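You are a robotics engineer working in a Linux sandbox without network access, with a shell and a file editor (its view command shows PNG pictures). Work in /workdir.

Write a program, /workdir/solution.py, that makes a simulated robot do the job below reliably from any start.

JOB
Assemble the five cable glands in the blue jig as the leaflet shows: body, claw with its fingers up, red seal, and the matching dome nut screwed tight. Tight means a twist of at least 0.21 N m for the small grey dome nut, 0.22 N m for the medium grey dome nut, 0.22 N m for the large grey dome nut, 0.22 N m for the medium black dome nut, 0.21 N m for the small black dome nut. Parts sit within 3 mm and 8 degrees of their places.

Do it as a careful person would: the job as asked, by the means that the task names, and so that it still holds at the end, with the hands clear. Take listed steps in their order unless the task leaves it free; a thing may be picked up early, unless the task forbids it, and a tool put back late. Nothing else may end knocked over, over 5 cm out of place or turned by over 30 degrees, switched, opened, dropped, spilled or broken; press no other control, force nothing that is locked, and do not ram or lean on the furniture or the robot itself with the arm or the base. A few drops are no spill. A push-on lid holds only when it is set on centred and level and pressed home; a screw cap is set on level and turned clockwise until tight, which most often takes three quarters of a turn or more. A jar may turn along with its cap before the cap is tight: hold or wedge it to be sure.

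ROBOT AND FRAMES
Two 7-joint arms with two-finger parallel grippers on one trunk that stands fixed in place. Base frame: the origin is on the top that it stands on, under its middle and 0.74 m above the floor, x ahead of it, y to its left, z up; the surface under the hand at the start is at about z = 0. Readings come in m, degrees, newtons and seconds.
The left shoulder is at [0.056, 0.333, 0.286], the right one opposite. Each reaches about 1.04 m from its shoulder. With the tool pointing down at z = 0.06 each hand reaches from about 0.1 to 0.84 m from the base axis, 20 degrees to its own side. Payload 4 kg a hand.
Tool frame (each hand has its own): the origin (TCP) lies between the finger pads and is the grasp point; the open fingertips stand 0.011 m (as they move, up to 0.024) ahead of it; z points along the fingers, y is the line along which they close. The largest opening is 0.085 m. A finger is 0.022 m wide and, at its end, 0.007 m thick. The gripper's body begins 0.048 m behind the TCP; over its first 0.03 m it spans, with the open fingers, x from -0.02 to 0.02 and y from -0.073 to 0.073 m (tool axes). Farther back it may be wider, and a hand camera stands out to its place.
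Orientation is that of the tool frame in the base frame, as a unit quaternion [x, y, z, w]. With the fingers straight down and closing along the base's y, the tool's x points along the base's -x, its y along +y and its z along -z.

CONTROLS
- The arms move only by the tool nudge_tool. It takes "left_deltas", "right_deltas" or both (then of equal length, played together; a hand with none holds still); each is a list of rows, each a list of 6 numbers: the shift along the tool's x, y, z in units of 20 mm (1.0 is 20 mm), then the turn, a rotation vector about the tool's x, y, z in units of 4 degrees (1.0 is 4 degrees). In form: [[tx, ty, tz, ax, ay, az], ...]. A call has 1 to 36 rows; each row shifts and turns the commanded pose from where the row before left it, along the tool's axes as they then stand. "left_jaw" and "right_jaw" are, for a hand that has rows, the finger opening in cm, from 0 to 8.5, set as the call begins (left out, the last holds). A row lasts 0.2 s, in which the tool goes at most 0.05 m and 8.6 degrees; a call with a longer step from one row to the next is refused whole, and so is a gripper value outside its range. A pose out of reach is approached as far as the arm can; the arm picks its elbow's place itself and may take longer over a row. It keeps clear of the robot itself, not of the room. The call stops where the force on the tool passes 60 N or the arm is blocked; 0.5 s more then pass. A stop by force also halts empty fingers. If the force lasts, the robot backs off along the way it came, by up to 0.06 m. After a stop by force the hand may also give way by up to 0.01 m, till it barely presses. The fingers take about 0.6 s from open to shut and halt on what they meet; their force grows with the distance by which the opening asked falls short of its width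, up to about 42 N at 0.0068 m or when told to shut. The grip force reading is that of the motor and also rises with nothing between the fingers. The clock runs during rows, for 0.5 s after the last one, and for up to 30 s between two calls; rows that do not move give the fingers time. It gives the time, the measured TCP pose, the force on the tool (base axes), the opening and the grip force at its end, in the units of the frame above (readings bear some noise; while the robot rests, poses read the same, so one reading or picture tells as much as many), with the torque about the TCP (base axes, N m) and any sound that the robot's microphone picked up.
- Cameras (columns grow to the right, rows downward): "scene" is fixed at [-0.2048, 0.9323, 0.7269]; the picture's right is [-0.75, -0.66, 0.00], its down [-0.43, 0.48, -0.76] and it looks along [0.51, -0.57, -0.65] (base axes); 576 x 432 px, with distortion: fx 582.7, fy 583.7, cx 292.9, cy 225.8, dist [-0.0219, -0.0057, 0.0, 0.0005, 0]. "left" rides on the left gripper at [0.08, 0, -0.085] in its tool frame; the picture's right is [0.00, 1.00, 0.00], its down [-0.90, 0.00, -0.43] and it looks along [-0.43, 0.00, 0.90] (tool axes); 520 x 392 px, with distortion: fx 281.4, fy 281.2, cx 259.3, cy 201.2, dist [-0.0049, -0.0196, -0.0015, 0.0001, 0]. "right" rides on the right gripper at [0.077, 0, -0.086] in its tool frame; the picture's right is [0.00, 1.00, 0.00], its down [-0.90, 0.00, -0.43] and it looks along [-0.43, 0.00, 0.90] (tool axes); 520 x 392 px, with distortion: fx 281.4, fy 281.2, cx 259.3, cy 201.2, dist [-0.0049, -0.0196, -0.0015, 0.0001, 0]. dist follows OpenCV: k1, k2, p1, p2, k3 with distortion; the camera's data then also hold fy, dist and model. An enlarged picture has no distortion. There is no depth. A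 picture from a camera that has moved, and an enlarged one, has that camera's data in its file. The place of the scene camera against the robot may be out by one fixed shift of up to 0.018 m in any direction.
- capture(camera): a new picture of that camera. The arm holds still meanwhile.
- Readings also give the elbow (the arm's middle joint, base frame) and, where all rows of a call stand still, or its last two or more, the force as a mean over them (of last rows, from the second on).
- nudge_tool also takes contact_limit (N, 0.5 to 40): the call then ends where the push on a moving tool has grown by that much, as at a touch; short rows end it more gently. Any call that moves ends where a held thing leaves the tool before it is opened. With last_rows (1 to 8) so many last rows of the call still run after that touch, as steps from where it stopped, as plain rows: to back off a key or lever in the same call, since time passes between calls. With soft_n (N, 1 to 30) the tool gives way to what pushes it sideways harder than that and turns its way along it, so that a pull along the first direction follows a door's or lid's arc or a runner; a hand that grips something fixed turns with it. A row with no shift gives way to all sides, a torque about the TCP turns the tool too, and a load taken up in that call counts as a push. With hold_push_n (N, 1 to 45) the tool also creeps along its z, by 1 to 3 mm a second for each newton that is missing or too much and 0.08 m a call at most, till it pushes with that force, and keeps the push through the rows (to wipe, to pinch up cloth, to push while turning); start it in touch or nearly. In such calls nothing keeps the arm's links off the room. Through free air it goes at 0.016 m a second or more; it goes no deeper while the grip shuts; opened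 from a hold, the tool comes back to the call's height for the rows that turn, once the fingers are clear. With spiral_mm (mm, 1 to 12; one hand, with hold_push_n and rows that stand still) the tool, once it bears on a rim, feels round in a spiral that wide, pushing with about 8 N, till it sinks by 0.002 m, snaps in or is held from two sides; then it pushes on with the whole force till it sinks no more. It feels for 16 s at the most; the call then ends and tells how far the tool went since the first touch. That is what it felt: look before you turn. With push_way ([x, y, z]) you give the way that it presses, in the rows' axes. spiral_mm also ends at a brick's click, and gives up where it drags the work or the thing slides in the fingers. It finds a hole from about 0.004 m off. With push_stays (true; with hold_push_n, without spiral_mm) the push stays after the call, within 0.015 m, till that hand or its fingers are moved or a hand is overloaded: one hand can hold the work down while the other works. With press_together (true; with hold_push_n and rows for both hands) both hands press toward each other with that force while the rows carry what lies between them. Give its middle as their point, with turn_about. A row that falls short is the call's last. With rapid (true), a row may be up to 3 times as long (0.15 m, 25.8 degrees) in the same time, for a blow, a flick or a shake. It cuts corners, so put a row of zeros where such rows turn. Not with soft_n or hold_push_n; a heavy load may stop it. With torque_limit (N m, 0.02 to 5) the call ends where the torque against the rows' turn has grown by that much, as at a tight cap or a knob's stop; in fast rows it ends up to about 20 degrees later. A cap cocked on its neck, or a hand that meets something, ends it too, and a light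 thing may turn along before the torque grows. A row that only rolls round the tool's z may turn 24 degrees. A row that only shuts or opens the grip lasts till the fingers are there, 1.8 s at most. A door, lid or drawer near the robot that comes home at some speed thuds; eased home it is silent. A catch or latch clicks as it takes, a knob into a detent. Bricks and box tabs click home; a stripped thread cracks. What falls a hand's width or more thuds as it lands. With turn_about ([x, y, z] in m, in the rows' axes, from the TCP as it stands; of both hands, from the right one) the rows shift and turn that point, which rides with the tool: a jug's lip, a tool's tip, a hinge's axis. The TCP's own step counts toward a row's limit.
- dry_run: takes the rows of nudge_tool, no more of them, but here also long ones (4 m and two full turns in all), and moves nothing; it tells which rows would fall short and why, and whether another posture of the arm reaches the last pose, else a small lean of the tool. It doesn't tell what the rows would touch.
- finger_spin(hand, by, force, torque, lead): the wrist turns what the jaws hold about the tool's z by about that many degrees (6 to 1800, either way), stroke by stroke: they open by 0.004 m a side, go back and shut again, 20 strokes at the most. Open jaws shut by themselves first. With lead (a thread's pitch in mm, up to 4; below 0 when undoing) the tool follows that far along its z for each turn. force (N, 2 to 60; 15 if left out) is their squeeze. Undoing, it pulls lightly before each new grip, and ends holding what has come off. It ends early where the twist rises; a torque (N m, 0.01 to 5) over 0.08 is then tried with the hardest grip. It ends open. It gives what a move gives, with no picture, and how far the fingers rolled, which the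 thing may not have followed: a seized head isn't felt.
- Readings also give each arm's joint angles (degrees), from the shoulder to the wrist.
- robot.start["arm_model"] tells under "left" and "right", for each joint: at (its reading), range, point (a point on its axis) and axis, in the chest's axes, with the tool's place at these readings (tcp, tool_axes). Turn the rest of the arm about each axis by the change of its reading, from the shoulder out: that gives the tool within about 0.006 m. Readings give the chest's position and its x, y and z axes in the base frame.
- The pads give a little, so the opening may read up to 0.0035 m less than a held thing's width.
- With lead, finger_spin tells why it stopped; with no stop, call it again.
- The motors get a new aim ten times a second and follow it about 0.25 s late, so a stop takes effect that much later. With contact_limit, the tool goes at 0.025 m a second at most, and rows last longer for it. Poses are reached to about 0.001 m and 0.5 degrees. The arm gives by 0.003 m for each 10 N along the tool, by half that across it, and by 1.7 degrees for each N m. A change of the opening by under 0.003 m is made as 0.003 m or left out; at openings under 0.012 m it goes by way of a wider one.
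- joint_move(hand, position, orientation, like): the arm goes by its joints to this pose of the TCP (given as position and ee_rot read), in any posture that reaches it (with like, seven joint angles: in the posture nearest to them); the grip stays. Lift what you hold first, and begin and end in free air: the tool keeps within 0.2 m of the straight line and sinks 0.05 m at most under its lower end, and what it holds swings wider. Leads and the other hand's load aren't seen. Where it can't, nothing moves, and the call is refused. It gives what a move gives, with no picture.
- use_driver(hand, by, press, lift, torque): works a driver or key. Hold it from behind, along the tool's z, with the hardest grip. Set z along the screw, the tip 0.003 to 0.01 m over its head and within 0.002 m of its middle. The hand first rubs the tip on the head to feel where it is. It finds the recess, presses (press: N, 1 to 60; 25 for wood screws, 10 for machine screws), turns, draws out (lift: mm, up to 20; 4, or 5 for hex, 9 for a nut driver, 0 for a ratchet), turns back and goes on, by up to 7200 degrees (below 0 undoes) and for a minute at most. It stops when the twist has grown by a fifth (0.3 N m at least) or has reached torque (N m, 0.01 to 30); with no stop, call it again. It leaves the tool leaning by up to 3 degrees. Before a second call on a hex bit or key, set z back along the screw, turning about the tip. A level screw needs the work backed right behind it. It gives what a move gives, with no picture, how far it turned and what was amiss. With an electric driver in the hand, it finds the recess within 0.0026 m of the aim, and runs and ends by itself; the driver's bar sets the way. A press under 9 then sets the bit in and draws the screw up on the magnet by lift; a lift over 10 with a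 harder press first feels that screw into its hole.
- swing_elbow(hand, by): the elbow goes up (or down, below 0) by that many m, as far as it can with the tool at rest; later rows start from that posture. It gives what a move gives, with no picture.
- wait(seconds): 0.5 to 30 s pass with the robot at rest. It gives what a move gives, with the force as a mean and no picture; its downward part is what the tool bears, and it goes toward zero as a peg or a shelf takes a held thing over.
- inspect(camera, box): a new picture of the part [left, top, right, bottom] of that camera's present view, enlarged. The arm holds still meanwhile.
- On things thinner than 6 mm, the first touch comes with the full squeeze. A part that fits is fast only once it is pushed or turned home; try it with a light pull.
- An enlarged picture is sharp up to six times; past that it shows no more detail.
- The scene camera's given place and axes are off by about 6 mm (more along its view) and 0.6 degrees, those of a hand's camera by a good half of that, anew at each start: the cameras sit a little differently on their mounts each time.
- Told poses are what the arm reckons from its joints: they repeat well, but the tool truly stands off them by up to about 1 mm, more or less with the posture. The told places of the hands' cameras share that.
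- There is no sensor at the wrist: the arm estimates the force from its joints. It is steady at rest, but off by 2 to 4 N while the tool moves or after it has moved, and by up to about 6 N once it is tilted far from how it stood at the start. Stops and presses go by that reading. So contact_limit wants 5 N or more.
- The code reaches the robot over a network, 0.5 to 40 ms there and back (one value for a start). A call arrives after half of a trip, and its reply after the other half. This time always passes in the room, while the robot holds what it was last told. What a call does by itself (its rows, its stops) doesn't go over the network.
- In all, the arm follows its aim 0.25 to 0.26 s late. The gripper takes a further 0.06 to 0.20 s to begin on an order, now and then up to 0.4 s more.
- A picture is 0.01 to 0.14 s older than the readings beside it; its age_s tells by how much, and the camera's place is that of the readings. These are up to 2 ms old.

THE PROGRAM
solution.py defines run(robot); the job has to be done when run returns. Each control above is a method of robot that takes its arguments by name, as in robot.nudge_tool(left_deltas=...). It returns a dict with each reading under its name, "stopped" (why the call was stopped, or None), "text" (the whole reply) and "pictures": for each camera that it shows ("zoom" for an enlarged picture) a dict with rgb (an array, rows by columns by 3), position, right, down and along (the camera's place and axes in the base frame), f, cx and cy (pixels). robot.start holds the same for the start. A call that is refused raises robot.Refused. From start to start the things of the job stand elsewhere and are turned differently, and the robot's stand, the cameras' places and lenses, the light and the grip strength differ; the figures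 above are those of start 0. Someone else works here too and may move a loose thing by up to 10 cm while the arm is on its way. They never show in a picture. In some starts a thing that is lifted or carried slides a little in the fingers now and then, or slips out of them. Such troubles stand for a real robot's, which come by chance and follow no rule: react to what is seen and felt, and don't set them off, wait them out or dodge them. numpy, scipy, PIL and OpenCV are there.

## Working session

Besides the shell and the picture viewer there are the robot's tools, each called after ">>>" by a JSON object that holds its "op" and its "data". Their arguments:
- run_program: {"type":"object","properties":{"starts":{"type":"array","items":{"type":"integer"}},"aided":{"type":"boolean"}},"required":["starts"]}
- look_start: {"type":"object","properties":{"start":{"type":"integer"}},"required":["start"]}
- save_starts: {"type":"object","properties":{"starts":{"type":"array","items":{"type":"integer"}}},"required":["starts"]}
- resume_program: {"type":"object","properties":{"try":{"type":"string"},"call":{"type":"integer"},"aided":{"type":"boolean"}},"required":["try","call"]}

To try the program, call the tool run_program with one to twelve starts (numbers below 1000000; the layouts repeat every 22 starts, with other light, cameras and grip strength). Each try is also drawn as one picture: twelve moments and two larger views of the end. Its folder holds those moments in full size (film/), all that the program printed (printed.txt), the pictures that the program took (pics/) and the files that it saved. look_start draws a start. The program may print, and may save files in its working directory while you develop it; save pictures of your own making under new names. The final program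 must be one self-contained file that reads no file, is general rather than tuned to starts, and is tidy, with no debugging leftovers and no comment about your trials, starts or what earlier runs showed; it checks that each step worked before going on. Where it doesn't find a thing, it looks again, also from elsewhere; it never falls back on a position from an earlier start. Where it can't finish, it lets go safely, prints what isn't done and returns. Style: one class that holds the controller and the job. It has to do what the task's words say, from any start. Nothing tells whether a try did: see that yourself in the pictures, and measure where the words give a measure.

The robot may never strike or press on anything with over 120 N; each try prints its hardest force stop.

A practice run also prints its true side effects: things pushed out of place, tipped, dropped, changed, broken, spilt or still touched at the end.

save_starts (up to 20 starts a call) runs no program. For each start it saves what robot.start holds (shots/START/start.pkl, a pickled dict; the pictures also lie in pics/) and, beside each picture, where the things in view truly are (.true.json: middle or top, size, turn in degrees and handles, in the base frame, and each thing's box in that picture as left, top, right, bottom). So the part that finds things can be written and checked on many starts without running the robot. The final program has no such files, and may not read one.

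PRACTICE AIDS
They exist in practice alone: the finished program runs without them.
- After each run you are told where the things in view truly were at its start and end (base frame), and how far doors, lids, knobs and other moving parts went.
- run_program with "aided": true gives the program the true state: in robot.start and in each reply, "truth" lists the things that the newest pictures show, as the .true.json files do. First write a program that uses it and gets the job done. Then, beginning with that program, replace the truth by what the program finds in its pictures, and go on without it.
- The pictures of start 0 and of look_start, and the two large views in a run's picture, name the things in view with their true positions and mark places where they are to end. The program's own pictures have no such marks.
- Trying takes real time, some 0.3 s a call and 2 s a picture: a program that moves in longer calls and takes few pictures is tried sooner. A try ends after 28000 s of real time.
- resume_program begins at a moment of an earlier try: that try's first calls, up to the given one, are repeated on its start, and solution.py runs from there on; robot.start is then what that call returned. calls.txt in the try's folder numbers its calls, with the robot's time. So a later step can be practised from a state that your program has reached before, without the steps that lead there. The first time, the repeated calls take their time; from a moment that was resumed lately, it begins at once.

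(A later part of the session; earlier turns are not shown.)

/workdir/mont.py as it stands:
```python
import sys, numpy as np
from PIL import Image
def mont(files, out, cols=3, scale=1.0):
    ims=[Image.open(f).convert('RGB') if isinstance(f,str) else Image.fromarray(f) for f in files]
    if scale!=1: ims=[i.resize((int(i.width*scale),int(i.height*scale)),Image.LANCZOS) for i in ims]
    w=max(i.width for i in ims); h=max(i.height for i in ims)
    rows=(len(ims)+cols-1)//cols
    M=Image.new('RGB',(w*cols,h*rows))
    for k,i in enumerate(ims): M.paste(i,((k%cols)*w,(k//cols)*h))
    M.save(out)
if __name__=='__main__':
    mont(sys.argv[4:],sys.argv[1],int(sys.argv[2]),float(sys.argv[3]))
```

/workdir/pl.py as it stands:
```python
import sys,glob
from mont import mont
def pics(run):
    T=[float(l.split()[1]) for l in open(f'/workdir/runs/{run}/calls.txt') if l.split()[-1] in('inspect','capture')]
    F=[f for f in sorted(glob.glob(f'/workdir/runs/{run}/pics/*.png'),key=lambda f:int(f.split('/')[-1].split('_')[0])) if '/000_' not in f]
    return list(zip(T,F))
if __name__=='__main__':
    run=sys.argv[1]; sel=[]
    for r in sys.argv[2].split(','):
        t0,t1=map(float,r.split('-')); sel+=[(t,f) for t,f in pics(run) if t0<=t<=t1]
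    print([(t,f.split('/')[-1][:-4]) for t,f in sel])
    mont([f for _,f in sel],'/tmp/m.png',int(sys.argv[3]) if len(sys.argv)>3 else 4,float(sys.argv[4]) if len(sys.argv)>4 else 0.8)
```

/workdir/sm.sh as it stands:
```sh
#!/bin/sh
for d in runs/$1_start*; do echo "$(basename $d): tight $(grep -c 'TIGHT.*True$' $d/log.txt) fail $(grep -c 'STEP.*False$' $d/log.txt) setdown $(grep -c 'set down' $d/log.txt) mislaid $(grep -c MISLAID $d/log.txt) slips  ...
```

```bash
cd /workdir; ./sm.sh 029; for s in 50 57 53 51; do echo == $s; grep -n -E "REFUSED|CRASH|MISLAID|RECOVERED|TIGHT|rescue" runs/029_start$s/log.txt | cut -c1-150 | head -14; done
```

```text
029_start48: tight 5 fail 5 setdown 4 mislaid 1 slips 1 rescue 0 t 1212
029_start49: tight 5 fail 6 setdown 3 mislaid 5 slips 4 rescue 1 t 1305
029_start50: tight 4 fail 6 setdown 29 mislaid 10 slips 1 rescue 24 t 2428
029_start51: tight 1 fail 39 setdown 270 mislaid 314 slips 1 rescue 282 t 13628
029_start52: tight 5 fail 3 setdown 3 mislaid 0 slips 0 rescue 0 t 1211
029_start53: tight 3 fail 7 setdown 34 mislaid 63 slips 15 rescue 56 t 3805
029_start54: tight 5 fail 5 setdown 4 mislaid 1 slips 1 rescue 0 t 1208
029_start55: tight 5 fail 3 setdown 2 mislaid 1 slips 0 rescue 0 t 1283
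029_start56: tight 5 fail 6 setdown 5 mislaid 1 slips 0 rescue 0 t 1306
029_start57: tight 4 fail 6 setdown 58 mislaid 28 slips 0 rescue 24 t 2627
029_start58: tight 5 fail 3 setdown 2 mislaid 1 slips 0 rescue 0 t 1122
029_start59: tight 5 fail 5 setdown 4 mislaid 3 slips 2 rescue 1 t 1240
== 50
100:241   MISLAID seal 2 [0.025, 0.197, 0.0] None
105:247 RECOVERED seal 2 [0.06, 0.241, 0.0]
307:663 TIGHT 2 False True
335:779 TIGHT 1 False True
377:1056 TIGHT 1 True False
379:1058   MISLAID nut 1 [0.292, 0.367, 0.027] None
385:1085   rescue ('16.71', 0.042, 0.063, -127, [0.011, -0.0, 0.008])
394:1118   MISLAID nut 1 [0.397, 0.284, 0.025] None
398:1130   rescue ('0.69', 0.042, 0.063, 65, [-0.012, 0.0, 0.022])
404:1148   MISLAID nut 1 [0.415, 0.305, 0.147] stopped in row 5 (left hand): the held thing left the tool; the commanded pose is now the measured one
412:1184   rescue ('0.75', 0.042, 0.063, 66, [-0.012, -0.0, 0.022])
449:1304   MISLAID nut 1 [0.433, 0.499, 0.029] None
453:1322   rescue ('0.50', np.float64(0.041), 0.056, 0, [-0.0, -0.0, 0.03])
492:1381   MISLAID nut 1 [0.073, 0.625, 0.024] None
== 57
98:214   MISLAID seal 2 [0.183, 0.239, 0.0] None
103:220 RECOVERED seal 2 [0.223, 0.202, 0.0]
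304:692 TIGHT 2 False True
332:806 TIGHT 1 False True
364:963 TIGHT 1 True True
392:1072 TIGHT 0 False True
434:1352 TIGHT 0 True False
436:1354   MISLAID nut 0 [0.241, 0.291, 0.027] None
443:1394   rescue ('15.22', 0.033, 0.052, -118, [0.012, -0.0, 0.011])
452:1424   MISLAID nut 0 [0.323, 0.185, 0.024] None
460:1460   rescue ('0.91', 0.033, 0.052, 66, [-0.012, 0.0, 0.023])
496:1540   MISLAID nut 0 [0.142, 0.595, 0.023] None
500:1556   rescue ('0.67', 0.033, 0.047, -11, [0.003, -0.0, 0.031])
537:1607   MISLAID nut 0 [0.29, 0.175, 0.024] None
== 53
66:158   MISLAID body 0 [0.292, 0.548, 0.006] None
70:168   rescue ('1.54', 0.033, 0.052, 58, [-0.011, -0.0, 0.025])
73:189   MISLAID body 0 [0.295, 0.548, 0.056] stopped in row 3 (left hand): the held thing left the tool; the commanded pose is now the measured one
77:200   rescue ('1.48', 0.033, 0.052, 58, [-0.011, -0.0, 0.025])
80:222   MISLAID body 0 [0.293, 0.548, 0.055] stopped in row 3 (left hand): the held thing left the tool; the commanded pose is now the measured one
84:232   rescue ('1.59', 0.033, 0.052, 60, [-0.012, 0.0, 0.024])
87:253   MISLAID body 0 [0.292, 0.548, 0.056] stopped in row 3 (left hand): the held thing left the tool; the commanded pose is now the measured one
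91:263   rescue ('1.51', 0.033, 0.052, 62, [-0.012, 0.0, 0.024])
94:284   MISLAID body 0 [0.293, 0.547, 0.056] stopped in row 3 (left hand): the held thing left the tool; the commanded pose is now the measured one
98:295   rescue ('1.53', 0.033, 0.052, 63, [-0.012, 0.0, 0.024])
101:314   MISLAID body 0 [0.291, 0.548, 0.056] stopped in row 3 (left hand): the held thing left the tool; the commanded pose is now the measured one
105:325   rescue ('1.55', 0.033, 0.052, 62, [-0.012, 0.0, 0.024])
108:345   MISLAID body 0 [0.293, 0.547, 0.057] stopped in row 3 (left hand): the held thing left the tool; the commanded pose is now the measured one
112:355   rescue ('1.55', 0.033, 0.052, 61, [-0.012, -0.0, 0.024])
== 51
313:803 TIGHT 2 False False
315:805   MISLAID nut 2 [0.292, 0.295, 0.027] None
319:819   rescue ('1.10', np.float64(0.0517), 0.066, 0, [-0.0, 0.001, 0.028])
358:888   MISLAID nut 2 [0.493, 0.023, 0.023] None
362:898   rescue ('0.09', np.float64(0.051), 0.066, 0, [0.0, 0.0, 0.028])
401:955   MISLAID nut 2 [0.462, 0.326, 0.023] None
405:965   rescue ('0.07', np.float64(0.051), 0.066, 0, [-0.0, -0.0, 0.028])
444:1018   MISLAID nut 2 [0.283, 0.055, 0.023] None
448:1028   rescue ('0.09', np.float64(0.051), 0.066, 0, [-0.0, 0.0, 0.028])
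485:1091   MISLAID nut 2 [0.071, 0.532, 0.024] None
489:1105   rescue ('0.37', np.float64(0.0511), 0.066, -20, [0.005, 0.0, 0.028])
522:1149   MISLAID nut 2 [0.132, 0.145, 0.025] None
526:1157   rescue ('0.31', np.float64(0.051), 0.066, -20, [0.005, 0.0, 0.028])
553:1191   MISLAID nut 2 [0.144, 0.135, 0.023] None
```

```bash
cd /workdir; sed -n 340,386p runs/029_start50/log.txt | cut -c1-170; echo; sed -n 404,444p runs/029_start57/log.txt | cut -c1-170
```

```text
789   lower left 0.4 [-0.038, -0.356] [-0.6, 0.9, 2.0] None
790   grip 0.0 24.2 0.77 [-0.645, 0.505]
792   carry 0 1 14 gap 0.015
796   track 0.87 0.1 off [-0.383, 0.424, -0.506]
796   aside 20
796   refine body 0.71 [-0.041, -0.284] off [-0.263, 0.338, -0.504]
799   lower left 0.6 [0.055, -0.079] [-0.9, 0.6, -0.1] None
799   track 0.82 0.0 off [-0.009, 0.264, -0.462]
801   seated nut 1 0.85 [-0.589, -0.04] tilt 1.3 0.84
801 STEP nut 1 True True
801   stroke (np.float64(3.5025491585712754), -12, np.float64(59.976688773976704), 120)
807   lower left 0.0 [0.04, -0.31] [-1.4, 0.8, 1.4] None
813   turn 120 w 0.0 z -0.1 [-0.66, 1.74] [-0.2, 6.4, 5.7] 0.15 None
823   turn 239 w 0.0 z -1.0 [-1.09, 2.22] [-2.7, 11.3, 5.1] -0.05 None
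834   turn 360 w 4.0 z -1.1 [-0.54, 1.45] [-3.8, 15.1, 0.1] -0.04 None
844   turn 480 w 1.3 z 0.5 [3.27, -3.94] [-3.4, 4.7, 6.2] -0.02 None
855   turn 600 w 0.0 z -1.2 [3.76, -3.85] [-3.0, 4.4, 1.3] 0.18 None
867   turn 720 w 0.0 z -1.5 [3.63, -3.46] [-3.9, 5.3, -0.7] -0.02 None
881   turn 840 w 0.0 z -1.8 [4.53, -3.66] [-4.1, 4.7, 0.9] 0.19 None
891   turn 960 w 4.8 z -1.1 [7.22, -4.77] [-3.5, 3.2, 1.1] 0.14 None
901   turn 1079 w 0.0 z -0.5 [3.7, -2.98] [-8.0, 9.3, 5.2] 0.31 None
912   turn 1200 w -8.0 z -1.8 [11.35, -6.75] [0.0, 0.6, 0.2] 0.11 None
921   turn 1320 w -8.0 z -1.6 [11.72, -7.86] [-0.5, 1.2, 0.1] 0.01 None
931   turn 1440 w -8.0 z -1.5 [12.84, -7.96] [-0.4, 0.7, 0.8] 0.21 None
941   turn 1560 w -8.0 z -1.8 [14.14, -8.16] [-0.3, 0.5, -0.4] 0.06 None
951   turn 1680 w -8.0 z -1.5 [14.61, -8.57] [0.8, 0.7, 1.0] 0.1 None
960   turn 1800 w -8.0 z -1.8 [16.22, -9.57] [-1.1, 1.4, 0.4] -0.05 None
970   turn 1920 w -8.0 z -1.8 [17.21, -9.87] [-0.1, -0.2, -0.4] 0.08 None
980   turn 2040 w -8.0 z -1.4 [18.42, -10.87] [-0.7, 2.0, -0.2] 0.07 None
990   turn 2159 w -8.0 z -1.9 [19.9, -11.08] [-0.8, 0.5, -0.2] -0.08 None
1001   turn 2279 w -8.0 z -2.0 [20.2, -11.38] [-0.5, 1.0, 0.9] 0.08 None
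1011   turn 2399 w -8.0 z -1.9 [21.1, -11.58] [-1.1, 0.1, -1.7] -0.04 None
1020   turn 2519 w -8.0 z -1.8 [21.9, -12.18] [-0.4, 0.9, 0.0] 0.11 None
1030   turn 2639 w -8.0 z -2.3 [23.2, -12.78] [-0.7, 1.0, -1.4] 0.06 None
1040   turn 2759 w -8.0 z -2.1 [24.09, -13.59] [0.1, 0.1, 0.0] 0.13 None
1050   turn 2879 w -8.0 z -2.1 [25.58, -13.39] [-0.3, 1.4, 0.1] -0.07 None
1056   seated nut 1 0.24 [4.23, 0.87] tilt 13.9 0.34
1056 TIGHT 1 True False
1058   seated nut 1 0.31 [3.4, -0.72] tilt 2.0 0.29
1058   MISLAID nut 1 [0.292, 0.367, 0.027] None
1061   close [([0.331, 0.344, 0.015], 93, 0.37), ([0.246, 0.371, 0.021], 104, 0.35), ([0.261, 0.374, 0.045], 117, 0.28)]
1069 examine nut 1 [0.292, 0.424, 0.0] [([0.237, 0.324, 0.048], 84, 0.53), ([0.233, 0.316, 0.031], 77, 0.48), ([0.222, 0.307, 0.008], 81, 0.46)]
1076   close [([0.249, 0.309, 0.028], 110, 0.41), ([0.23, 0.316, 0.028], 83, 0.39), ([0.229, 0.308, 0.007], 25, 0.35)]
1085   close [([0.231, 0.314, 0.026], 107, 0.59), ([0.23, 0.316, 0.026], 82, 0.34), ([0.23, 0.308, 0.009], 25, 0.27)]
1085   pinned [0.231, 0.314, 0.026] tilt 107 0.59 low 0.7
1085   rescue ('16.71', 0.042, 0.063, -127, [0.011, -0.0, 0.008])
1104   lower left -0.4 [0.042, -0.013] [0.6, 0.9, 0.4] None

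1089   track 0.80 0.0 off [0.508, 0.119, -0.19]
1091   seated nut 0 0.82 [-0.036, 0.009] tilt 0.8 0.82
1091 STEP nut 0 True True
1091   stroke (np.float64(4.534208992721407), -18, np.float64(44.98878532004065), 120)
1097   lower left -0.1 [-0.073, 0.126] [-0.4, -1.1, 1.5] None
1102   turn 120 w -0.1 z 0.0 [0.856, 0.519] [4.0, 0.6, 6.6] 0.06 None
1113   turn 240 w 0.1 z -1.8 [0.9, 0.7] [6.4, 4.8, 5.6] 0.1 None
1123   turn 360 w 0.1 z -1.2 [0.15, 1.62] [6.5, 9.9, 0.3] 0.23 None
1134   turn 480 w 0.1 z -1.6 [0.12, 1.41] [4.6, 9.4, 0.5] 0.11 None
1144   turn 600 w 0.1 z -1.2 [0.52, 0.91] [3.1, 9.2, 1.2] 0.12 None
1154   turn 720 w 0.1 z -1.6 [0.31, 1.01] [2.6, 9.8, 1.8] 0.01 None
1165   turn 840 w 0.6 z -1.5 [1.01, -0.09] [0.3, 10.7, 1.2] 0.09 None
1176   turn 960 w 0.6 z -1.1 [1.02, -0.39] [-0.6, 9.3, 3.8] 0.17 None
1186   turn 1080 w 2.5 z -1.2 [1.84, -3.39] [-3.0, 2.7, 0.4] 0.1 None
1197   turn 1200 w 2.2 z 0.7 [5.43, -6.69] [-1.0, -0.4, 7.9] 0.09 None
1205   turn 1243 w 4.2 z 4.7 [8.32, -4.15] [2.4, 2.0, 8.8] -0.13 stopped in row 7 (left hand): the torque
1214   turn 1320 w 3.4 z -1.6 [-1.88, 0.71] [5.6, 7.1, 8.6] 0.07 None
1226   turn 1439 w 6.6 z 3.4 [-1.6, 3.2] [8.3, 12.4, 21.6] -0.03 None
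1237   turn 1560 w 3.0 z -1.6 [-1.09, 1.11] [5.7, 10.0, 8.7] 0.09 None
1251   turn 1680 w 10.7 z -4.3 [0.22, -4.39] [1.6, -1.5, 1.2] 0.03 None
1261   turn 1799 w -0.1 z -1.1 [-0.425, -0.503] [3.4, 9.8, 11.3] 0.03 None
1277   turn 1920 w 12.1 z -4.7 [1.81, -5.59] [0.5, -2.2, 1.0] -0.03 None
1289   turn 2040 w -8.2 z -4.9 [2.12, -6.19] [1.2, -3.7, 0.4] -0.08 None
1299   turn 2160 w -8.2 z -4.7 [3.03, -7.59] [1.3, -0.9, 0.7] 0.16 None
1308   turn 2280 w -8.2 z -4.5 [4.21, -8.49] [2.2, -1.6, 1.4] 0.1 None
1318   turn 2399 w -8.2 z -4.2 [5.09, -8.4] [1.2, -1.2, 1.6] 0.01 None
1328   turn 2520 w -8.2 z -3.8 [5.81, -9.29] [1.5, -2.7, 0.2] -0.07 None
1337   turn 2639 w -8.2 z -4.1 [6.6, -9.8] [1.5, -2.0, 0.6] 0.04 None
1346   turn 2760 w -8.2 z -4.4 [8.0, -10.6] [1.5, -1.4, 0.3] -0.03 None
1352   seated nut 0 0.10 [3.56, -0.31] tilt 16.3 0.22
1352 TIGHT 0 True False
1354   seated nut 0 0.10 [0.06, -3.14] tilt 11.0 0.18
1354   MISLAID nut 0 [0.241, 0.291, 0.027] None
1355   close [([0.214, 0.281, 0.038], 114, 0.43), ([0.234, 0.257, 0.014], 106, 0.43), ([0.224, 0.277, 0.005], 57, 0.42)]
1366   close [([0.221, 0.276, 0.001], 63, 0.31), ([0.22, 0.275, -0.006], 94, 0.3), ([0.211, 0.28, 0.03], 113, 0.26)]
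1381 examine nut 0 [0.241, 0.185, 0.0] [([0.175, 0.218, 0.031], 96, 0.57), ([0.175, 0.22, 0.016], 100, 0.54), ([0.18, 0.205, 0.006], 102, 0.52)]
1387   close [([0.174, 0.218, 0.025], 94, 0.52), ([0.185, 0.203, 0.022], 112, 0.41), ([0.176, 0.218, 0.004], 29, 0.41)]
1394   close [([0.174, 0.217, 0.019], 98, 0.61), ([0.173, 0.219, 0.021], 91, 0.45), ([0.176, 0.218, 0.004], 29, 0.28)]
1394   pinned [0.174, 0.217, 0.019] tilt 98 0.61 low 0.7
1394   rescue ('15.22', 0.033, 0.052, -118, [0.012, -0.0, 0.011])
1409   lower left 0.3 [-0.604, 0.235] [1.1, -3.2, 2.1] None
```

```bash
cd /workdir; sed -n 280,325p runs/029_start51/log.txt | cut -c1-170; echo; sed -n 50,73p runs/029_start53/log.txt | cut -c1-200
```

```text
542   aside 31
542   refine body 0.58 [0.048, -0.214] off [-0.064, 0.212, -0.061]
546   lower left -0.2 [-0.114, 0.202] [-1.2, 0.1, -1.7] None
546   track 0.82 0.0 off [0.005, -0.258, 0.069]
548   seated nut 2 0.80 [-0.64, -0.298] tilt 0.1 0.79
548 STEP nut 2 False True
548   stroke (np.float64(3.2388627758440798), -12, np.float64(45.125964970011964), 120)
554   lower left 0.4 [-0.011, -0.589] [0.7, -0.4, 0.8] None
559   turn 120 w 0.0 z 0.2 [0.293, 0.72] [-1.8, 3.2, 8.0] 0.12 None
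570   turn 240 w 0.4 z -1.4 [-0.001, 0.422] [-0.5, 7.6, 7.3] -0.08 None
580   turn 360 w 0.0 z -1.2 [-0.13, 1.31] [0.1, 9.8, 0.3] 0.01 None
590   turn 480 w 0.0 z -0.7 [0.071, 0.514] [0.3, 10.2, 3.3] 0.01 None
600   turn 599 w 7.8 z -0.7 [0.06, 1.21] [-3.2, 11.8, 0.9] -0.07 None
609   turn 719 w 2.1 z 0.0 [-0.86, 4.61] [-2.9, 18.0, 3.9] -0.09 None
619   turn 839 w 0.0 z -0.5 [-0.16, 2.51] [-4.1, 15.8, 3.9] -0.09 None
629   turn 959 w 0.0 z -0.4 [0.64, 1.31] [-5.8, 13.8, 4.4] -0.12 None
640   turn 1079 w 0.0 z 0.0 [0.633, -0.197] [-6.7, 13.7, 5.8] -0.03 None
650   turn 1199 w 0.0 z 0.4 [1.23, -0.7] [-7.3, 11.9, 8.2] -0.22 None
660   turn 1319 w 0.4 z 1.1 [1.33, -1.5] [-9.0, 12.4, 9.2] 0.05 None
671   turn 1439 w 0.4 z -0.1 [1.22, -2.3] [-7.8, 11.4, 6.4] 0.13 None
681   turn 1559 w 0.4 z -0.3 [1.52, -3.0] [-12.0, 11.1, 8.7] 0.13 None
691   turn 1679 w 0.0 z -0.9 [1.91, -3.5] [-11.2, 9.7, 6.9] 0.0 None
702   turn 1799 w 0.4 z -1.3 [1.92, -4.8] [-14.1, 9.0, 7.6] 0.15 None
713   turn 1918 w 0.4 z -1.1 [1.79, -5.21] [-13.8, 7.0, 7.8] 0.02 None
724   turn 2038 w 0.7 z -2.3 [1.9, -4.81] [-15.7, 9.8, 5.9] 0.1 None
735   turn 2158 w 0.4 z -0.3 [1.58, -2.41] [-16.6, 15.2, 11.5] 0.02 None
745   turn 2278 w 0.0 z 1.4 [2.57, -4.42] [-17.9, 13.6, 14.7] -0.06 None
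755   turn 2398 w 0.0 z 1.6 [2.96, -5.42] [-20.0, 11.2, 15.3] 0.15 None
766   turn 2518 w 0.0 z 1.5 [3.15, -6.62] [-19.7, 11.2, 14.5] 0.13 None
776   turn 2638 w 0.4 z 0.4 [3.36, -7.12] [-22.3, 9.8, 13.2] 0.14 None
787   turn 2758 w 0.4 z 0.8 [6.36, -13.02] [-22.9, -0.2, 14.1] 0.31 None
797   turn 2878 w 0.4 z -0.5 [3.45, -7.12] [-23.4, 9.9, 8.3] 0.26 None
803   seated nut 2 0.37 [-3.15, 0.91] tilt 9.0 0.38
803 TIGHT 2 False False
805   seated nut 2 0.43 [-2.12, 0.99] tilt 7.4 0.49
805   MISLAID nut 2 [0.292, 0.295, 0.027] None
807   close [([0.291, 0.298, 0.032], 11, 0.64), ([0.261, 0.276, 0.009], 70, 0.36), ([0.275, 0.29, 0.008], 51, 0.32)]
819   close [([0.291, 0.297, 0.032], 11, 0.68), ([0.289, 0.297, 0.049], 159, 0.28), ([0.294, 0.303, 0.033], 32, 0.28)]
819   pinned [0.291, 0.297, 0.032] tilt 11 0.68 low 26.4
819   rescue ('1.10', np.float64(0.0517), 0.066, 0, [-0.0, 0.001, 0.028])
846   lower left -0.1 [-0.352, 0.031] [-0.1, -0.3, 0.3] None
847   grip 0.7 39.5 0.59 [-0.343, -0.072]
848   carry 0 1 12 gap 0.022
848   set down [0.402, 0.325, 0.029] tilt 0 lean 0 0.5
848   carry 0 1 12 gap 0.022
852   track 0.88 0.0 off [-0.022, 0.137, 0.038]

136   seated body 1 0.79 [0.003, 0.35] tilt 0.0 0.79
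136 STEP body 1 True True
138 look body 0 [0.37, 0.178] body0:0.91 slant 2
138   refine body 0.91 [0.103, 0.07] off [0.425, 0.552, -0.028]
138   plan ('0.31', 0.014, np.True_, 0)
141   hover 0.73 [-0.039, -0.078] off [0.442, 0.037, 0.553]
144   lower left -0.7 [-0.062, 0.278] [-0.2, -1.5, 1.8] None
145   grip -0.8 21.4 0.63 [-0.183, -0.055]
147   carry 0 1 14 gap 0.012
150   track 0.88 0.1 off [-0.847, -0.212, 0.461]
150   aside 6
150   refine pocket 0.78 [-0.43, -0.354] off [-0.752, -0.054, 0.534]
154   lower left 15.0 [0.038, 0.763] [-0.3, -0.4, 1.9] stopped in row 4 (left hand): the force on the tool changed by as much as was asked; the commanded pose now lies on the row's line, as far along 
156   seated body 0 0.21 [1.26, -1.61] tilt 8.9 0.22
156 STEP body 0 False True
158   seated body 0 0.18 [1.9, -0.63] tilt 14.5 0.21
158   MISLAID body 0 [0.292, 0.548, 0.006] None
160   close [([0.276, 0.556, 0.015], 92, 0.51), ([0.305, 0.545, 0.042], 100, 0.41), ([0.249, 0.544, 0.016], 106, 0.38)]
168   close [([0.278, 0.556, 0.026], 88, 0.69), ([0.304, 0.542, 0.032], 107, 0.32), ([0.252, 0.552, 0.043], 111, 0.25)]
168   pinned [0.278, 0.556, 0.026] tilt 88 0.69 low 9.2
168   rescue ('1.54', 0.033, 0.052, 58, [-0.011, -0.0, 0.025])
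187   lower left -0.2 [-0.405, -0.061] [0.5, 0.5, 0.6] None
188   grip 7.5 26.9 0.76 [0.523, -0.144]
189   MISLAID body 0 [0.295, 0.548, 0.056] stopped in row 3 (left hand): the held thing left the tool; the commanded pose is now the measured one
```

```bash
cd /workdir; python3 pl.py 029_start53 149-189,199-222 4 0.75; sed -n 73,140p runs/029_start53/log.txt | grep -v close | cut -c1-150; grep -n -E "MISLAID|RECOVERED|TIGHT|STEP" runs/029_start53/log.txt | cut -c1-90 | sed -n 12,60p
```

```text
[(150.3, '143_zoom'), (150.3, '144_zoom'), (155.8, '151_zoom'), (158.1, '153_zoom'), (160.2, '155_zoom'), (168.2, '158_zoom'), (188.2, '164_zoom'), (200.5, '170_zoom'), (220.8, '176_zoom')]
189   MISLAID body 0 [0.295, 0.548, 0.056] stopped in row 3 (left hand): the held thing left the tool; the commanded pose is now the measured one
200   pinned [0.279, 0.556, 0.025] tilt 88 0.69 low 9.0
200   rescue ('1.48', 0.033, 0.052, 58, [-0.011, -0.0, 0.025])
220   lower left -0.2 [0.042, -0.475] [-0.7, -0.9, -0.2] None
221   grip 6.1 27.2 0.78 [-0.28, -0.155]
222   MISLAID body 0 [0.293, 0.548, 0.055] stopped in row 3 (left hand): the held thing left the tool; the commanded pose is now the measured one
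232   pinned [0.279, 0.556, 0.026] tilt 90 0.70 low 9.0
232   rescue ('1.59', 0.033, 0.052, 60, [-0.012, 0.0, 0.024])
251   lower left -0.4 [-0.648, -0.509] [-0.4, -0.7, -0.3] None
252   grip 6.1 26.9 0.71 [-0.348, 0.122]
253   MISLAID body 0 [0.292, 0.548, 0.056] stopped in row 3 (left hand): the held thing left the tool; the commanded pose is now the measured one
263   pinned [0.278, 0.556, 0.026] tilt 92 0.66 low 9.0
263   rescue ('1.51', 0.033, 0.052, 62, [-0.012, 0.0, 0.024])
282   lower left -0.1 [-0.541, 0.206] [0.4, -0.6, 0.4] None
283   grip 7.5 26.7 0.73 [-0.699, 0.125]
284   MISLAID body 0 [0.293, 0.547, 0.056] stopped in row 3 (left hand): the held thing left the tool; the commanded pose is now the measured one
295   pinned [0.278, 0.556, 0.026] tilt 93 0.67 low 8.7
295   rescue ('1.53', 0.033, 0.052, 63, [-0.012, 0.0, 0.024])
312   lower left 0.2 [-0.277, 0.053] [-0.4, -0.4, 0.1] None
313   grip 7.1 26.9 0.57 [-1.75, 0.13]
314   MISLAID body 0 [0.291, 0.548, 0.056] stopped in row 3 (left hand): the held thing left the tool; the commanded pose is now the measured one
325   pinned [0.278, 0.556, 0.027] tilt 92 0.66 low 9.4
325   rescue ('1.55', 0.033, 0.052, 62, [-0.012, 0.0, 0.024])
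343   lower left -0.4 [0.286, 0.054] [-1.1, -1.2, 0.1] None
344   grip 7.1 26.8 0.73 [0.65, -0.05]
345   MISLAID body 0 [0.293, 0.547, 0.057] stopped in row 3 (left hand): the held thing left the tool; the commanded pose is now the measured one
355   pinned [0.278, 0.556, 0.026] tilt 91 0.69 low 9.5
355   rescue ('1.55', 0.033, 0.052, 61, [-0.012, -0.0, 0.024])
373   lower left -0.1 [-0.863, -0.17] [-0.2, -0.5, 1.9] None
374   grip 5.8 26.9 0.73 [0.559, 0.062]
375   MISLAID body 0 [0.292, 0.548, 0.052] stopped in row 3 (left hand): the held thing left the tool; the commanded pose is now the measured one
386   pinned [0.278, 0.556, 0.026] tilt 92 0.68 low 8.9
386   rescue ('1.46', 0.033, 0.052, 62, [-0.012, 0.0, 0.024])
403   lower left -0.6 [-0.702, -0.354] [0.1, -0.6, -0.2] None
404   grip 7.8 27.0 0.73 [-0.119, 0.273]
405   MISLAID body 0 [0.292, 0.548, 0.054] stopped in row 3 (left hand): the held thing left the tool; the commanded pose is now the measured one
444 survey body0b(0.437,0.475):0.70 claw0(0.263,0.693):0.62 claw0(0.217,0.518):0.81 claw1(0.404,0.647):0.72 claw1(0.166,0.467):0.82 claw2(0.212,0.639)
444 furniture [[[0.18, -0.61, -1.0], [0.38, -0.37, 0.27]], [[0.21, -0.21, -1.0], [0.41, 0.21, 0.27]]] [(array([0.274, 0.016]), 0.076)]
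486 survey body0b(0.437,0.475):0.70 body0b(0.289,0.598):0.42 claw0(0.217,0.518):0.81 claw0(0.264,0.694):0.87 claw1(0.166,0.467):0.82 claw1(0.404,0.646
486 furniture [[[0.18, -0.61, -1.0], [0.38, -0.37, 0.27]], [[0.21, -0.21, -1.0], [0.41, 0.21, 0.27]]] [(array([0.274, 0.016]), 0.076)]
493 look body 0 [0.437, 0.475] body0b:0.76 slant 2
495 look body 0 [0.289, 0.598]  slant 1
495   MISLAID body 0 [0.292, 0.548, 0.0] None
495 STEP body 0 False False
505   pinned [0.278, 0.557, 0.028] tilt 97 0.67 low 9.1
505   rescue ('1.90', 0.033, 0.052, 67, [-0.012, -0.0, 0.023])
524   lower left -0.2 [-0.737, -0.11] [-0.5, -0.5, 1.0] None
525   grip 6.1 27.2 0.69 [-0.14, -0.003]
526   MISLAID body 0 [0.293, 0.548, 0.058] stopped in row 3 (left hand): the held thing left the tool; the commanded pose is now the measured one
536   pinned [0.278, 0.556, 0.028] tilt 96 0.66 low 9.4
115:375   MISLAID body 0 [0.292, 0.548, 0.052] stopped in row 3 (left hand): the held thin
122:405   MISLAID body 0 [0.292, 0.548, 0.054] stopped in row 3 (left hand): the held thin
129:495   MISLAID body 0 [0.292, 0.548, 0.0] None
130:495 STEP body 0 False False
137:526   MISLAID body 0 [0.293, 0.548, 0.058] stopped in row 3 (left hand): the held thin
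144:557   MISLAID body 0 [0.294, 0.547, 0.058] stopped in row 3 (left hand): the held thin
151:587   MISLAID body 0 [0.292, 0.548, 0.058] stopped in row 3 (left hand): the held thin
158:618   MISLAID body 0 [0.279, 0.556, 0.028] None
165:650   MISLAID body 0 [0.278, 0.556, 0.028] None
172:683   MISLAID body 0 [0.278, 0.556, 0.028] None
179:715   MISLAID body 0 [0.278, 0.557, 0.028] None
186:746   MISLAID body 0 [0.278, 0.556, 0.028] None
191:828   MISLAID body 0 [0.292, 0.548, 0.0] None
192:828 STEP body 0 False False
199:865   MISLAID body 0 [0.3, 0.543, 0.058] stopped in row 3 (left hand): the held thing 
206:896   MISLAID body 0 [0.293, 0.547, 0.058] stopped in row 3 (left hand): the held thin
213:926   MISLAID body 0 [0.291, 0.549, 0.054] stopped in row 3 (left hand): the held thin
220:958   MISLAID body 0 [0.278, 0.556, 0.028] None
227:989   MISLAID body 0 [0.278, 0.556, 0.028] None
234:1021   MISLAID body 0 [0.278, 0.556, 0.028] None
241:1053   MISLAID body 0 [0.278, 0.556, 0.028] None
248:1084   MISLAID body 0 [0.278, 0.556, 0.028] None
255:1174   MISLAID body 0 [0.292, 0.548, 0.0] None
256:1174 STEP body 0 False False
263:1206   MISLAID body 0 [0.278, 0.556, 0.028] None
270:1237   MISLAID body 0 [0.278, 0.556, 0.028] None
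277:1270   MISLAID body 0 [0.278, 0.556, 0.028] None
284:1302   MISLAID body 0 [0.278, 0.556, 0.028] None
291:1332   MISLAID body 0 [0.278, 0.557, 0.028] None
298:1364   MISLAID body 0 [0.278, 0.556, 0.028] None
305:1396   MISLAID body 0 [0.278, 0.557, 0.028] None
312:1429   MISLAID body 0 [0.278, 0.556, 0.028] None
326:1449 STEP body 0 True True
340:1471 STEP claw 2 False True
354:1500 STEP seal 2 False True
368:1520 STEP claw 1 False True
382:1550 STEP seal 1 False True
396:1568 STEP claw 1 True True
409:1591 STEP seal 1 True False
423:1612 STEP seal 1 True True
437:1633 STEP claw 0 True True
451:1655 STEP seal 0 True True
465:1676 STEP nut 2 False True
479:1768 TIGHT 2 False True
493:1789 STEP nut 1 False True
507:1881 TIGHT 1 False True
520:1915 STEP nut 1 True False
543:1953 STEP nut 1 True True
571:2203 TIGHT 1 True False
```

View /tmp/m.png

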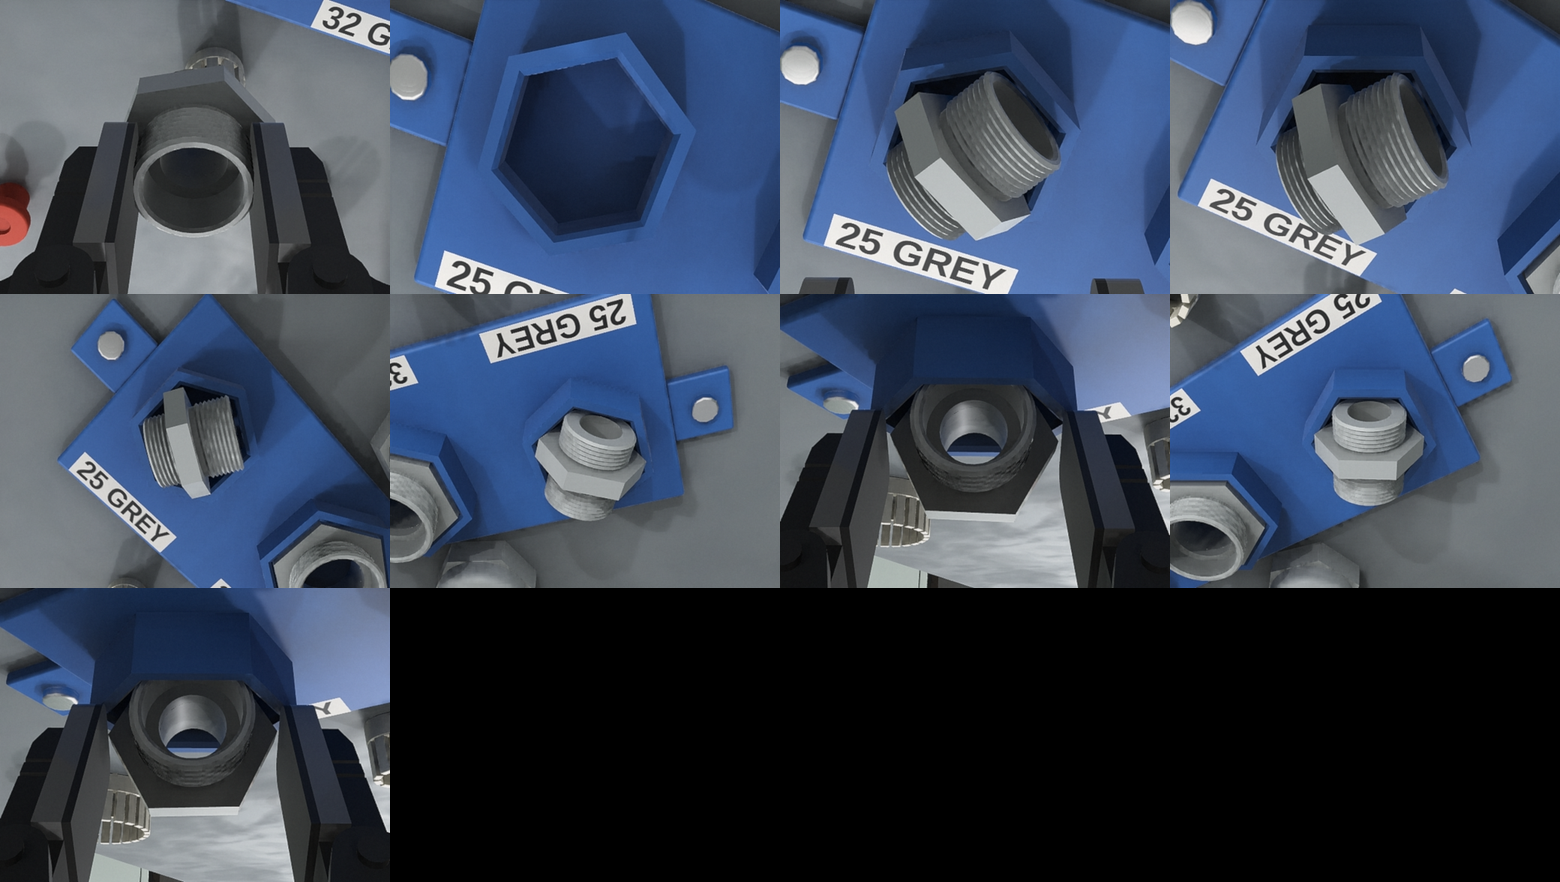

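```bash
cd /workdir && wc -l src/*.py && cat src/a_head.py src/d_arm.py
```

```text
   63 src/a_head.py
  345 src/b_vis.py
  274 src/c_find.py
  150 src/d_arm.py
  248 src/e_job.py
  685 src/f_job.py
 1765 total
"""Assemble five cable glands in their jig with the left arm and its hand camera."""
from functools import lru_cache, partial
from itertools import product
from types import SimpleNamespace

import cv2
import numpy as np
from scipy.fft import fft2, ifft2
from scipy.optimize import least_squares
from scipy.spatial import cKDTree
from scipy.spatial.transform import Rotation

UP = np.array([0.0, 0.0, 1.0])

# Part dimensions in m, for the small, medium and large size.
SIZES = ("small", "medium", "large")
ACROSS_FLATS = (0.033, 0.042, 0.052)
NECK = (0.013, 0.0175, 0.02225)
STUB = (0.0125, 0.016, 0.020)
BORE = (0.0105, 0.015, 0.01975)
RING = (0.010, 0.0145, 0.0195)
HOLE = (0.0051, 0.0078, 0.0109)
RECESS = (0.0039, 0.0067, 0.0097)
CLAW_FINGERS = (11, 17, 23)
COLLAR, SLIT = 0.0068, 0.0012
DOME = 0.005
RIM = 0.022
HEIGHT = {"body": 0.030, "claw": 0.018, "seal": 0.016, "nut": 0.025}
KINDS = ("body", "claw", "seal", "nut")
HEXAGONAL = ("body", "nut")

# The round in which a gland with so many parts is served. Open glands are sealed from large to small.
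ROUND = (0, 1, 1, 2, 0)

# Height of each part's foot in the jig (the nut's as it is set on), and the height at which it meets what takes it.
SEAT = {"body": 0.006, "claw": 0.026, "seal": 0.032, "nut": 0.033}
MOUTH = {"body": 0.0128, "claw": 0.035, "seal": 0.042, "nut": 0.0375}

# How a part is gripped: height of the fingertips over its foot, squeeze, and height over its seat where it is let go.
TIP = {"body": 0.0185, "claw": 0.008, "seal": 0.0098, "nut": 0.004}
SQUEEZE = {"body": 0.006, "claw": 0.0045, "seal": 0.006, "nut": 0.008}
DROP = {"body": 0.002, "claw": 0.0035, "seal": 0.0035, "nut": 0.001}

# The nut's thread: pitch in m, turn from set on to tight in degrees, and the twist in N m at which turning ends.
PITCH, TRAVEL, TWIST = 0.0015, 1450, 0.45
SINK = PITCH * TRAVEL / 360

# The jig's pockets from the grey end on: size, whether the gland is black, offset along the row.
POCKETS = ((0, False, 0.153), (1, False, 0.0785), (2, False, 0.0), (1, True, -0.0785), (0, True, -0.153))

# The left arm.
SHOULDER = np.array([0.06, 0.33, 0.2857])
UPPER_ARM, FOREARM, HAND = 0.4208, 0.3143, 0.3095
OPEN = 0.085
HOVER = 0.045
TOUCH = 8
FIRM = 8
CLEAR_OF_FINGERS = 0.12
LOOKOUT = 0.19
TRIES = 24

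# The boards that carry the leaflets.
BOARD_SLOPE, BOARD_DEPTH, BOARD_HEIGHT = np.radians(60), 0.2, 0.27


# ---------------------------------------------------------------- the arm

def facing(yaw, lean=0.0):
    """Tool orientation: fingers down, camera side toward yaw, fingers leaning toward that side by lean."""
    return yawed(yaw) @ np.diag([1.0, -1.0, -1.0]) @ spin([0, np.radians(lean), 0])


def bearing_of(point):
    return np.degrees(np.arctan2(point[..., 1] - SHOULDER[1], point[..., 0] - SHOULDER[0]))


def fingertip(opening):
    """How far the fingertips stand ahead of the TCP at an opening."""
    return np.sqrt(0.0575 ** 2 - (0.037 - (OPEN - opening) / 2) ** 2) - 0.033


def joints_for(positions, turns):
    """Elbow-up joint angles for tool poses, and a cost that grows toward the arm's limits (infinite beyond)."""
    wrist = positions - HAND * turns[:, :, 2] - SHOULDER
    span, out = np.linalg.norm(wrist, axis=1), np.hypot(wrist[:, 0], wrist[:, 1])
    bend = np.pi - np.arccos(np.clip((UPPER_ARM ** 2 + FOREARM ** 2 - span ** 2) / (2 * UPPER_ARM * FOREARM), -1, 1))
    pitch = np.arctan2(out, wrist[:, 2]) - np.arctan2(FOREARM * np.sin(bend), UPPER_ARM + FOREARM * np.cos(bend))
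    heading = np.arctan2(wrist[:, 1], wrist[:, 0])
    local = Rotation.from_euler("ZY", np.c_[heading, pitch + bend]).as_matrix().transpose(0, 2, 1) @ turns
    joints = np.degrees(np.c_[-heading, pitch, 0 * pitch, bend, np.arctan2(local[:, 1, 2], local[:, 0, 2]),
                              np.arccos(np.clip(local[:, 2, 2], -1, 1)), np.arctan2(-local[:, 2, 1], local[:, 2, 0])])
    spare = np.c_[160 - abs(joints[:, 0]), joints[:, 1] + 30, (143.8 - joints[:, 3]) * 5, joints[:, 3] - 20,
                  115 - abs(joints[:, 4]), (joints[:, 5] - 6) * 2, 112 - joints[:, 5], 166 - abs(joints[:, 6])]
    cost = (np.maximum(1 - spare / 20, 0) ** 2).sum(1)
    return joints, np.where((spare.min(1) > 0) & (out > 0.08), cost, np.inf)


def pose_for(joints):
    shoulder = Rotation.from_euler("ZYZ", joints[:, :3] * [-1, 1, 1], degrees=True)
    elbow = shoulder * Rotation.from_euler("Y", joints[:, 3:4], degrees=True)
    tool = elbow * Rotation.from_euler("ZYZ", joints[:, 4:] - [0, 0, 180], degrees=True)
    return SHOULDER + UPPER_ARM * shoulder.apply(UP) + FOREARM * elbow.apply(UP) + HAND * tool.apply(UP), tool.as_matrix()


def hand_hull(opening):
    """Spheres (x, y, z, radius) in the tool frame that outline the fingers, the palm, the camera and the wrist."""
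    tip, half = fingertip(opening), opening / 2
    hull = [(x, side * (half + out), tip - back, 0) for side in (1, -1) for x in np.linspace(-0.011, 0.011, 5)
            for back, out in ((0, 0), (0, 0.0075), (0.011, 0), (0.011, 0.008), (0.016, 0.0135), (0.026, 0.0195))]
    hull += [(x, side * y, z, 0.008) for side in (1, -1) for x in (-0.01, 0.01)
             for y, z in ((half + 0.018, tip - 0.039), (half + 0.025, tip - 0.051), (0.06, -0.06), (0.066, -0.078))]
    hull += [(0, y, -0.068, 0.021) for y in (-0.03, 0, 0.03)]
    hull += [(0, 0, z, 0.046) for z in (-0.11, -0.15, -0.25, -0.31)]
    hull += [(0.082, 0, -0.1, 0.03), (0.05, 0, -0.11, 0.03), (0, 0, -0.195, 0.075)]
    return np.array(hull)


def box_gap(points, low, high):
    """Distance from points to a box, negative inside."""
    beyond = np.maximum(low - points, points - high)
    return np.linalg.norm(np.maximum(beyond, 0), axis=-1) + np.minimum(beyond.max(-1), 0)


def column_gap(points, centre, radius, top):
    beyond = np.stack([np.linalg.norm(points[..., :2] - centre[:2], axis=-1) - radius, points[..., 2] - top], -1)
    return np.linalg.norm(np.maximum(beyond, 0), axis=-1) + np.minimum(beyond.max(-1), 0)


def robot_gap(points):
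    """Distance from points to the arm's own base and to the post between the arms."""
    pole = np.stack([points[..., 0] + 0.35 * np.maximum(points[..., 2] - 0.1, 0), points[..., 1]], -1)
    return np.minimum.reduce([
        column_gap(points, SHOULDER, 0.047, 0.33), np.linalg.norm(points - SHOULDER, axis=-1) - 0.075,
        box_gap(points, SHOULDER - [0.048, 0.035, 1], SHOULDER + [0, 0.035, -0.13]),
        column_gap(points, np.zeros(2), 0.053, 0.1), np.linalg.norm(pole, axis=-1) - 0.025,
        box_gap(points, np.array([-0.125, -0.029, 0.086]), np.array([0.073, 0.029, 0.109]))])


def between(start, end, step=0.03, degrees=7.0):
    """Poses from start (not included) to end on a straight line, in rows that the arm accepts."""
    twist = Rotation.from_matrix(start[1].T @ end[1]).as_rotvec()
    count = int(max(np.linalg.norm(end[0] - start[0]) / step, np.degrees(np.linalg.norm(twist)) / degrees) + 0.999)
    return [(start[0] + (end[0] - start[0]) * share, start[1] @ spin(twist * share))
            for share in np.arange(1, count + 1) / max(count, 1)]


def arc(start, end, pace):
    """Poses from start to end round the arm's base; with a pace over 1 the reach changes later than the heading."""
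    ends, tilts = [], []
    for position, turn in (start, end):
        wrist = position - HAND * turn[:, 2]
        heading, yaw = bearing_of(wrist), yaw_of(turn)
        ends.append([heading, wrap(yaw - heading), np.linalg.norm((wrist - SHOULDER)[:2]), position[2]])
        tilts.append(yawed(-yaw) @ turn)
    ends, twist = np.array(ends), Rotation.from_matrix(tilts[0].T @ tilts[1]).as_rotvec()

    def pose_at(share):
        eased = share ** pace if pace >= 1 else 1 - (1 - share) ** (1 / pace)
        heading, yaw, reach, height = ends[0] + (ends[1] - ends[0]) * [share, share, eased, share]
        turn = yawed(heading + yaw) @ tilts[0] @ spin(twist * share)
        return (SHOULDER + yawed(heading)[:, 0] * reach + HAND * turn[:, 2]) * [1, 1, 0] + height * UP, turn

    shares = np.linspace(0, 1, 41)
    fine = [pose_at(share) for share in shares]
    rows = np.cumsum([0] + [max(np.linalg.norm(b[0] - a[0]) / 0.03, np.linalg.norm(b[1] - a[1]) / 0.17, 1e-6)
                            for a, b in zip(fine, fine[1:])])
    return [pose_at(share) for share in np.interp(np.linspace(0, rows[-1], int(rows[-1]) + 2)[1:], rows, shares)]


def yaw_of(turn):
    return np.degrees(np.arctan2(turn[0, 1], -turn[1, 1]))


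def grip_width(part):
    return 2 * (NECK[part.size] if part.kind == "body" else girth(part))


def grasp_of(part, yaw, lean, higher=0.0):
    """An upright part's foot and rotation in the tool frame when it is gripped with the tool at yaw and lean."""
    turn, slope = facing(yaw, lean), abs(np.sin(np.radians(lean)))
    corner = max(0.0, 0.011 - 0.0025 / max(slope, 0.01))
    height = TIP[part.kind] + higher + (0.011 - corner) * slope
    touch = np.array([-np.sign(lean) * corner, 0, fingertip(grip_width(part))])
    return touch - turn.T @ UP * height, turn.T @ part.turn


def loose_grasp(part, yaw, lean, height, depth):
    """Grasp and gripped width for a part in any attitude, with the fingertips depth beyond a point of its axis."""
    axes = facing(yaw, lean).T @ part.turn
    points = (skin(part.kind, part.size) - height * UP) @ axes.T
    covered_width = 2 * np.abs(points[(abs(points[:, 0]) < 0.011) & (points[:, 2] < depth), 1]).max(initial=0)
    width = min(covered_width, 2 * girth(part))
    return ((fingertip(width) - depth) * UP - height * axes[:, 2], axes), width


def upright_lean(grasp):
    """The lean of the tool at which a part, held in a grasp, is upright."""
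    return np.degrees(np.arctan2(grasp[1][0, 2], -grasp[1][2, 2]))


def tool_pose(grasp, centre, turn):
    """The tool pose that puts a part, held in a grasp, at centre with rotation turn."""
    tool = turn @ grasp[1].T
    return centre - tool @ grasp[0], tool


def way_back(turn):
    """The step back along the tool's axis that gains one unit of height."""
    return turn[..., 2] / turn[..., 2:, 2]


def stacked(poses):
    return tuple(np.array(column) for column in zip(*poses))
```

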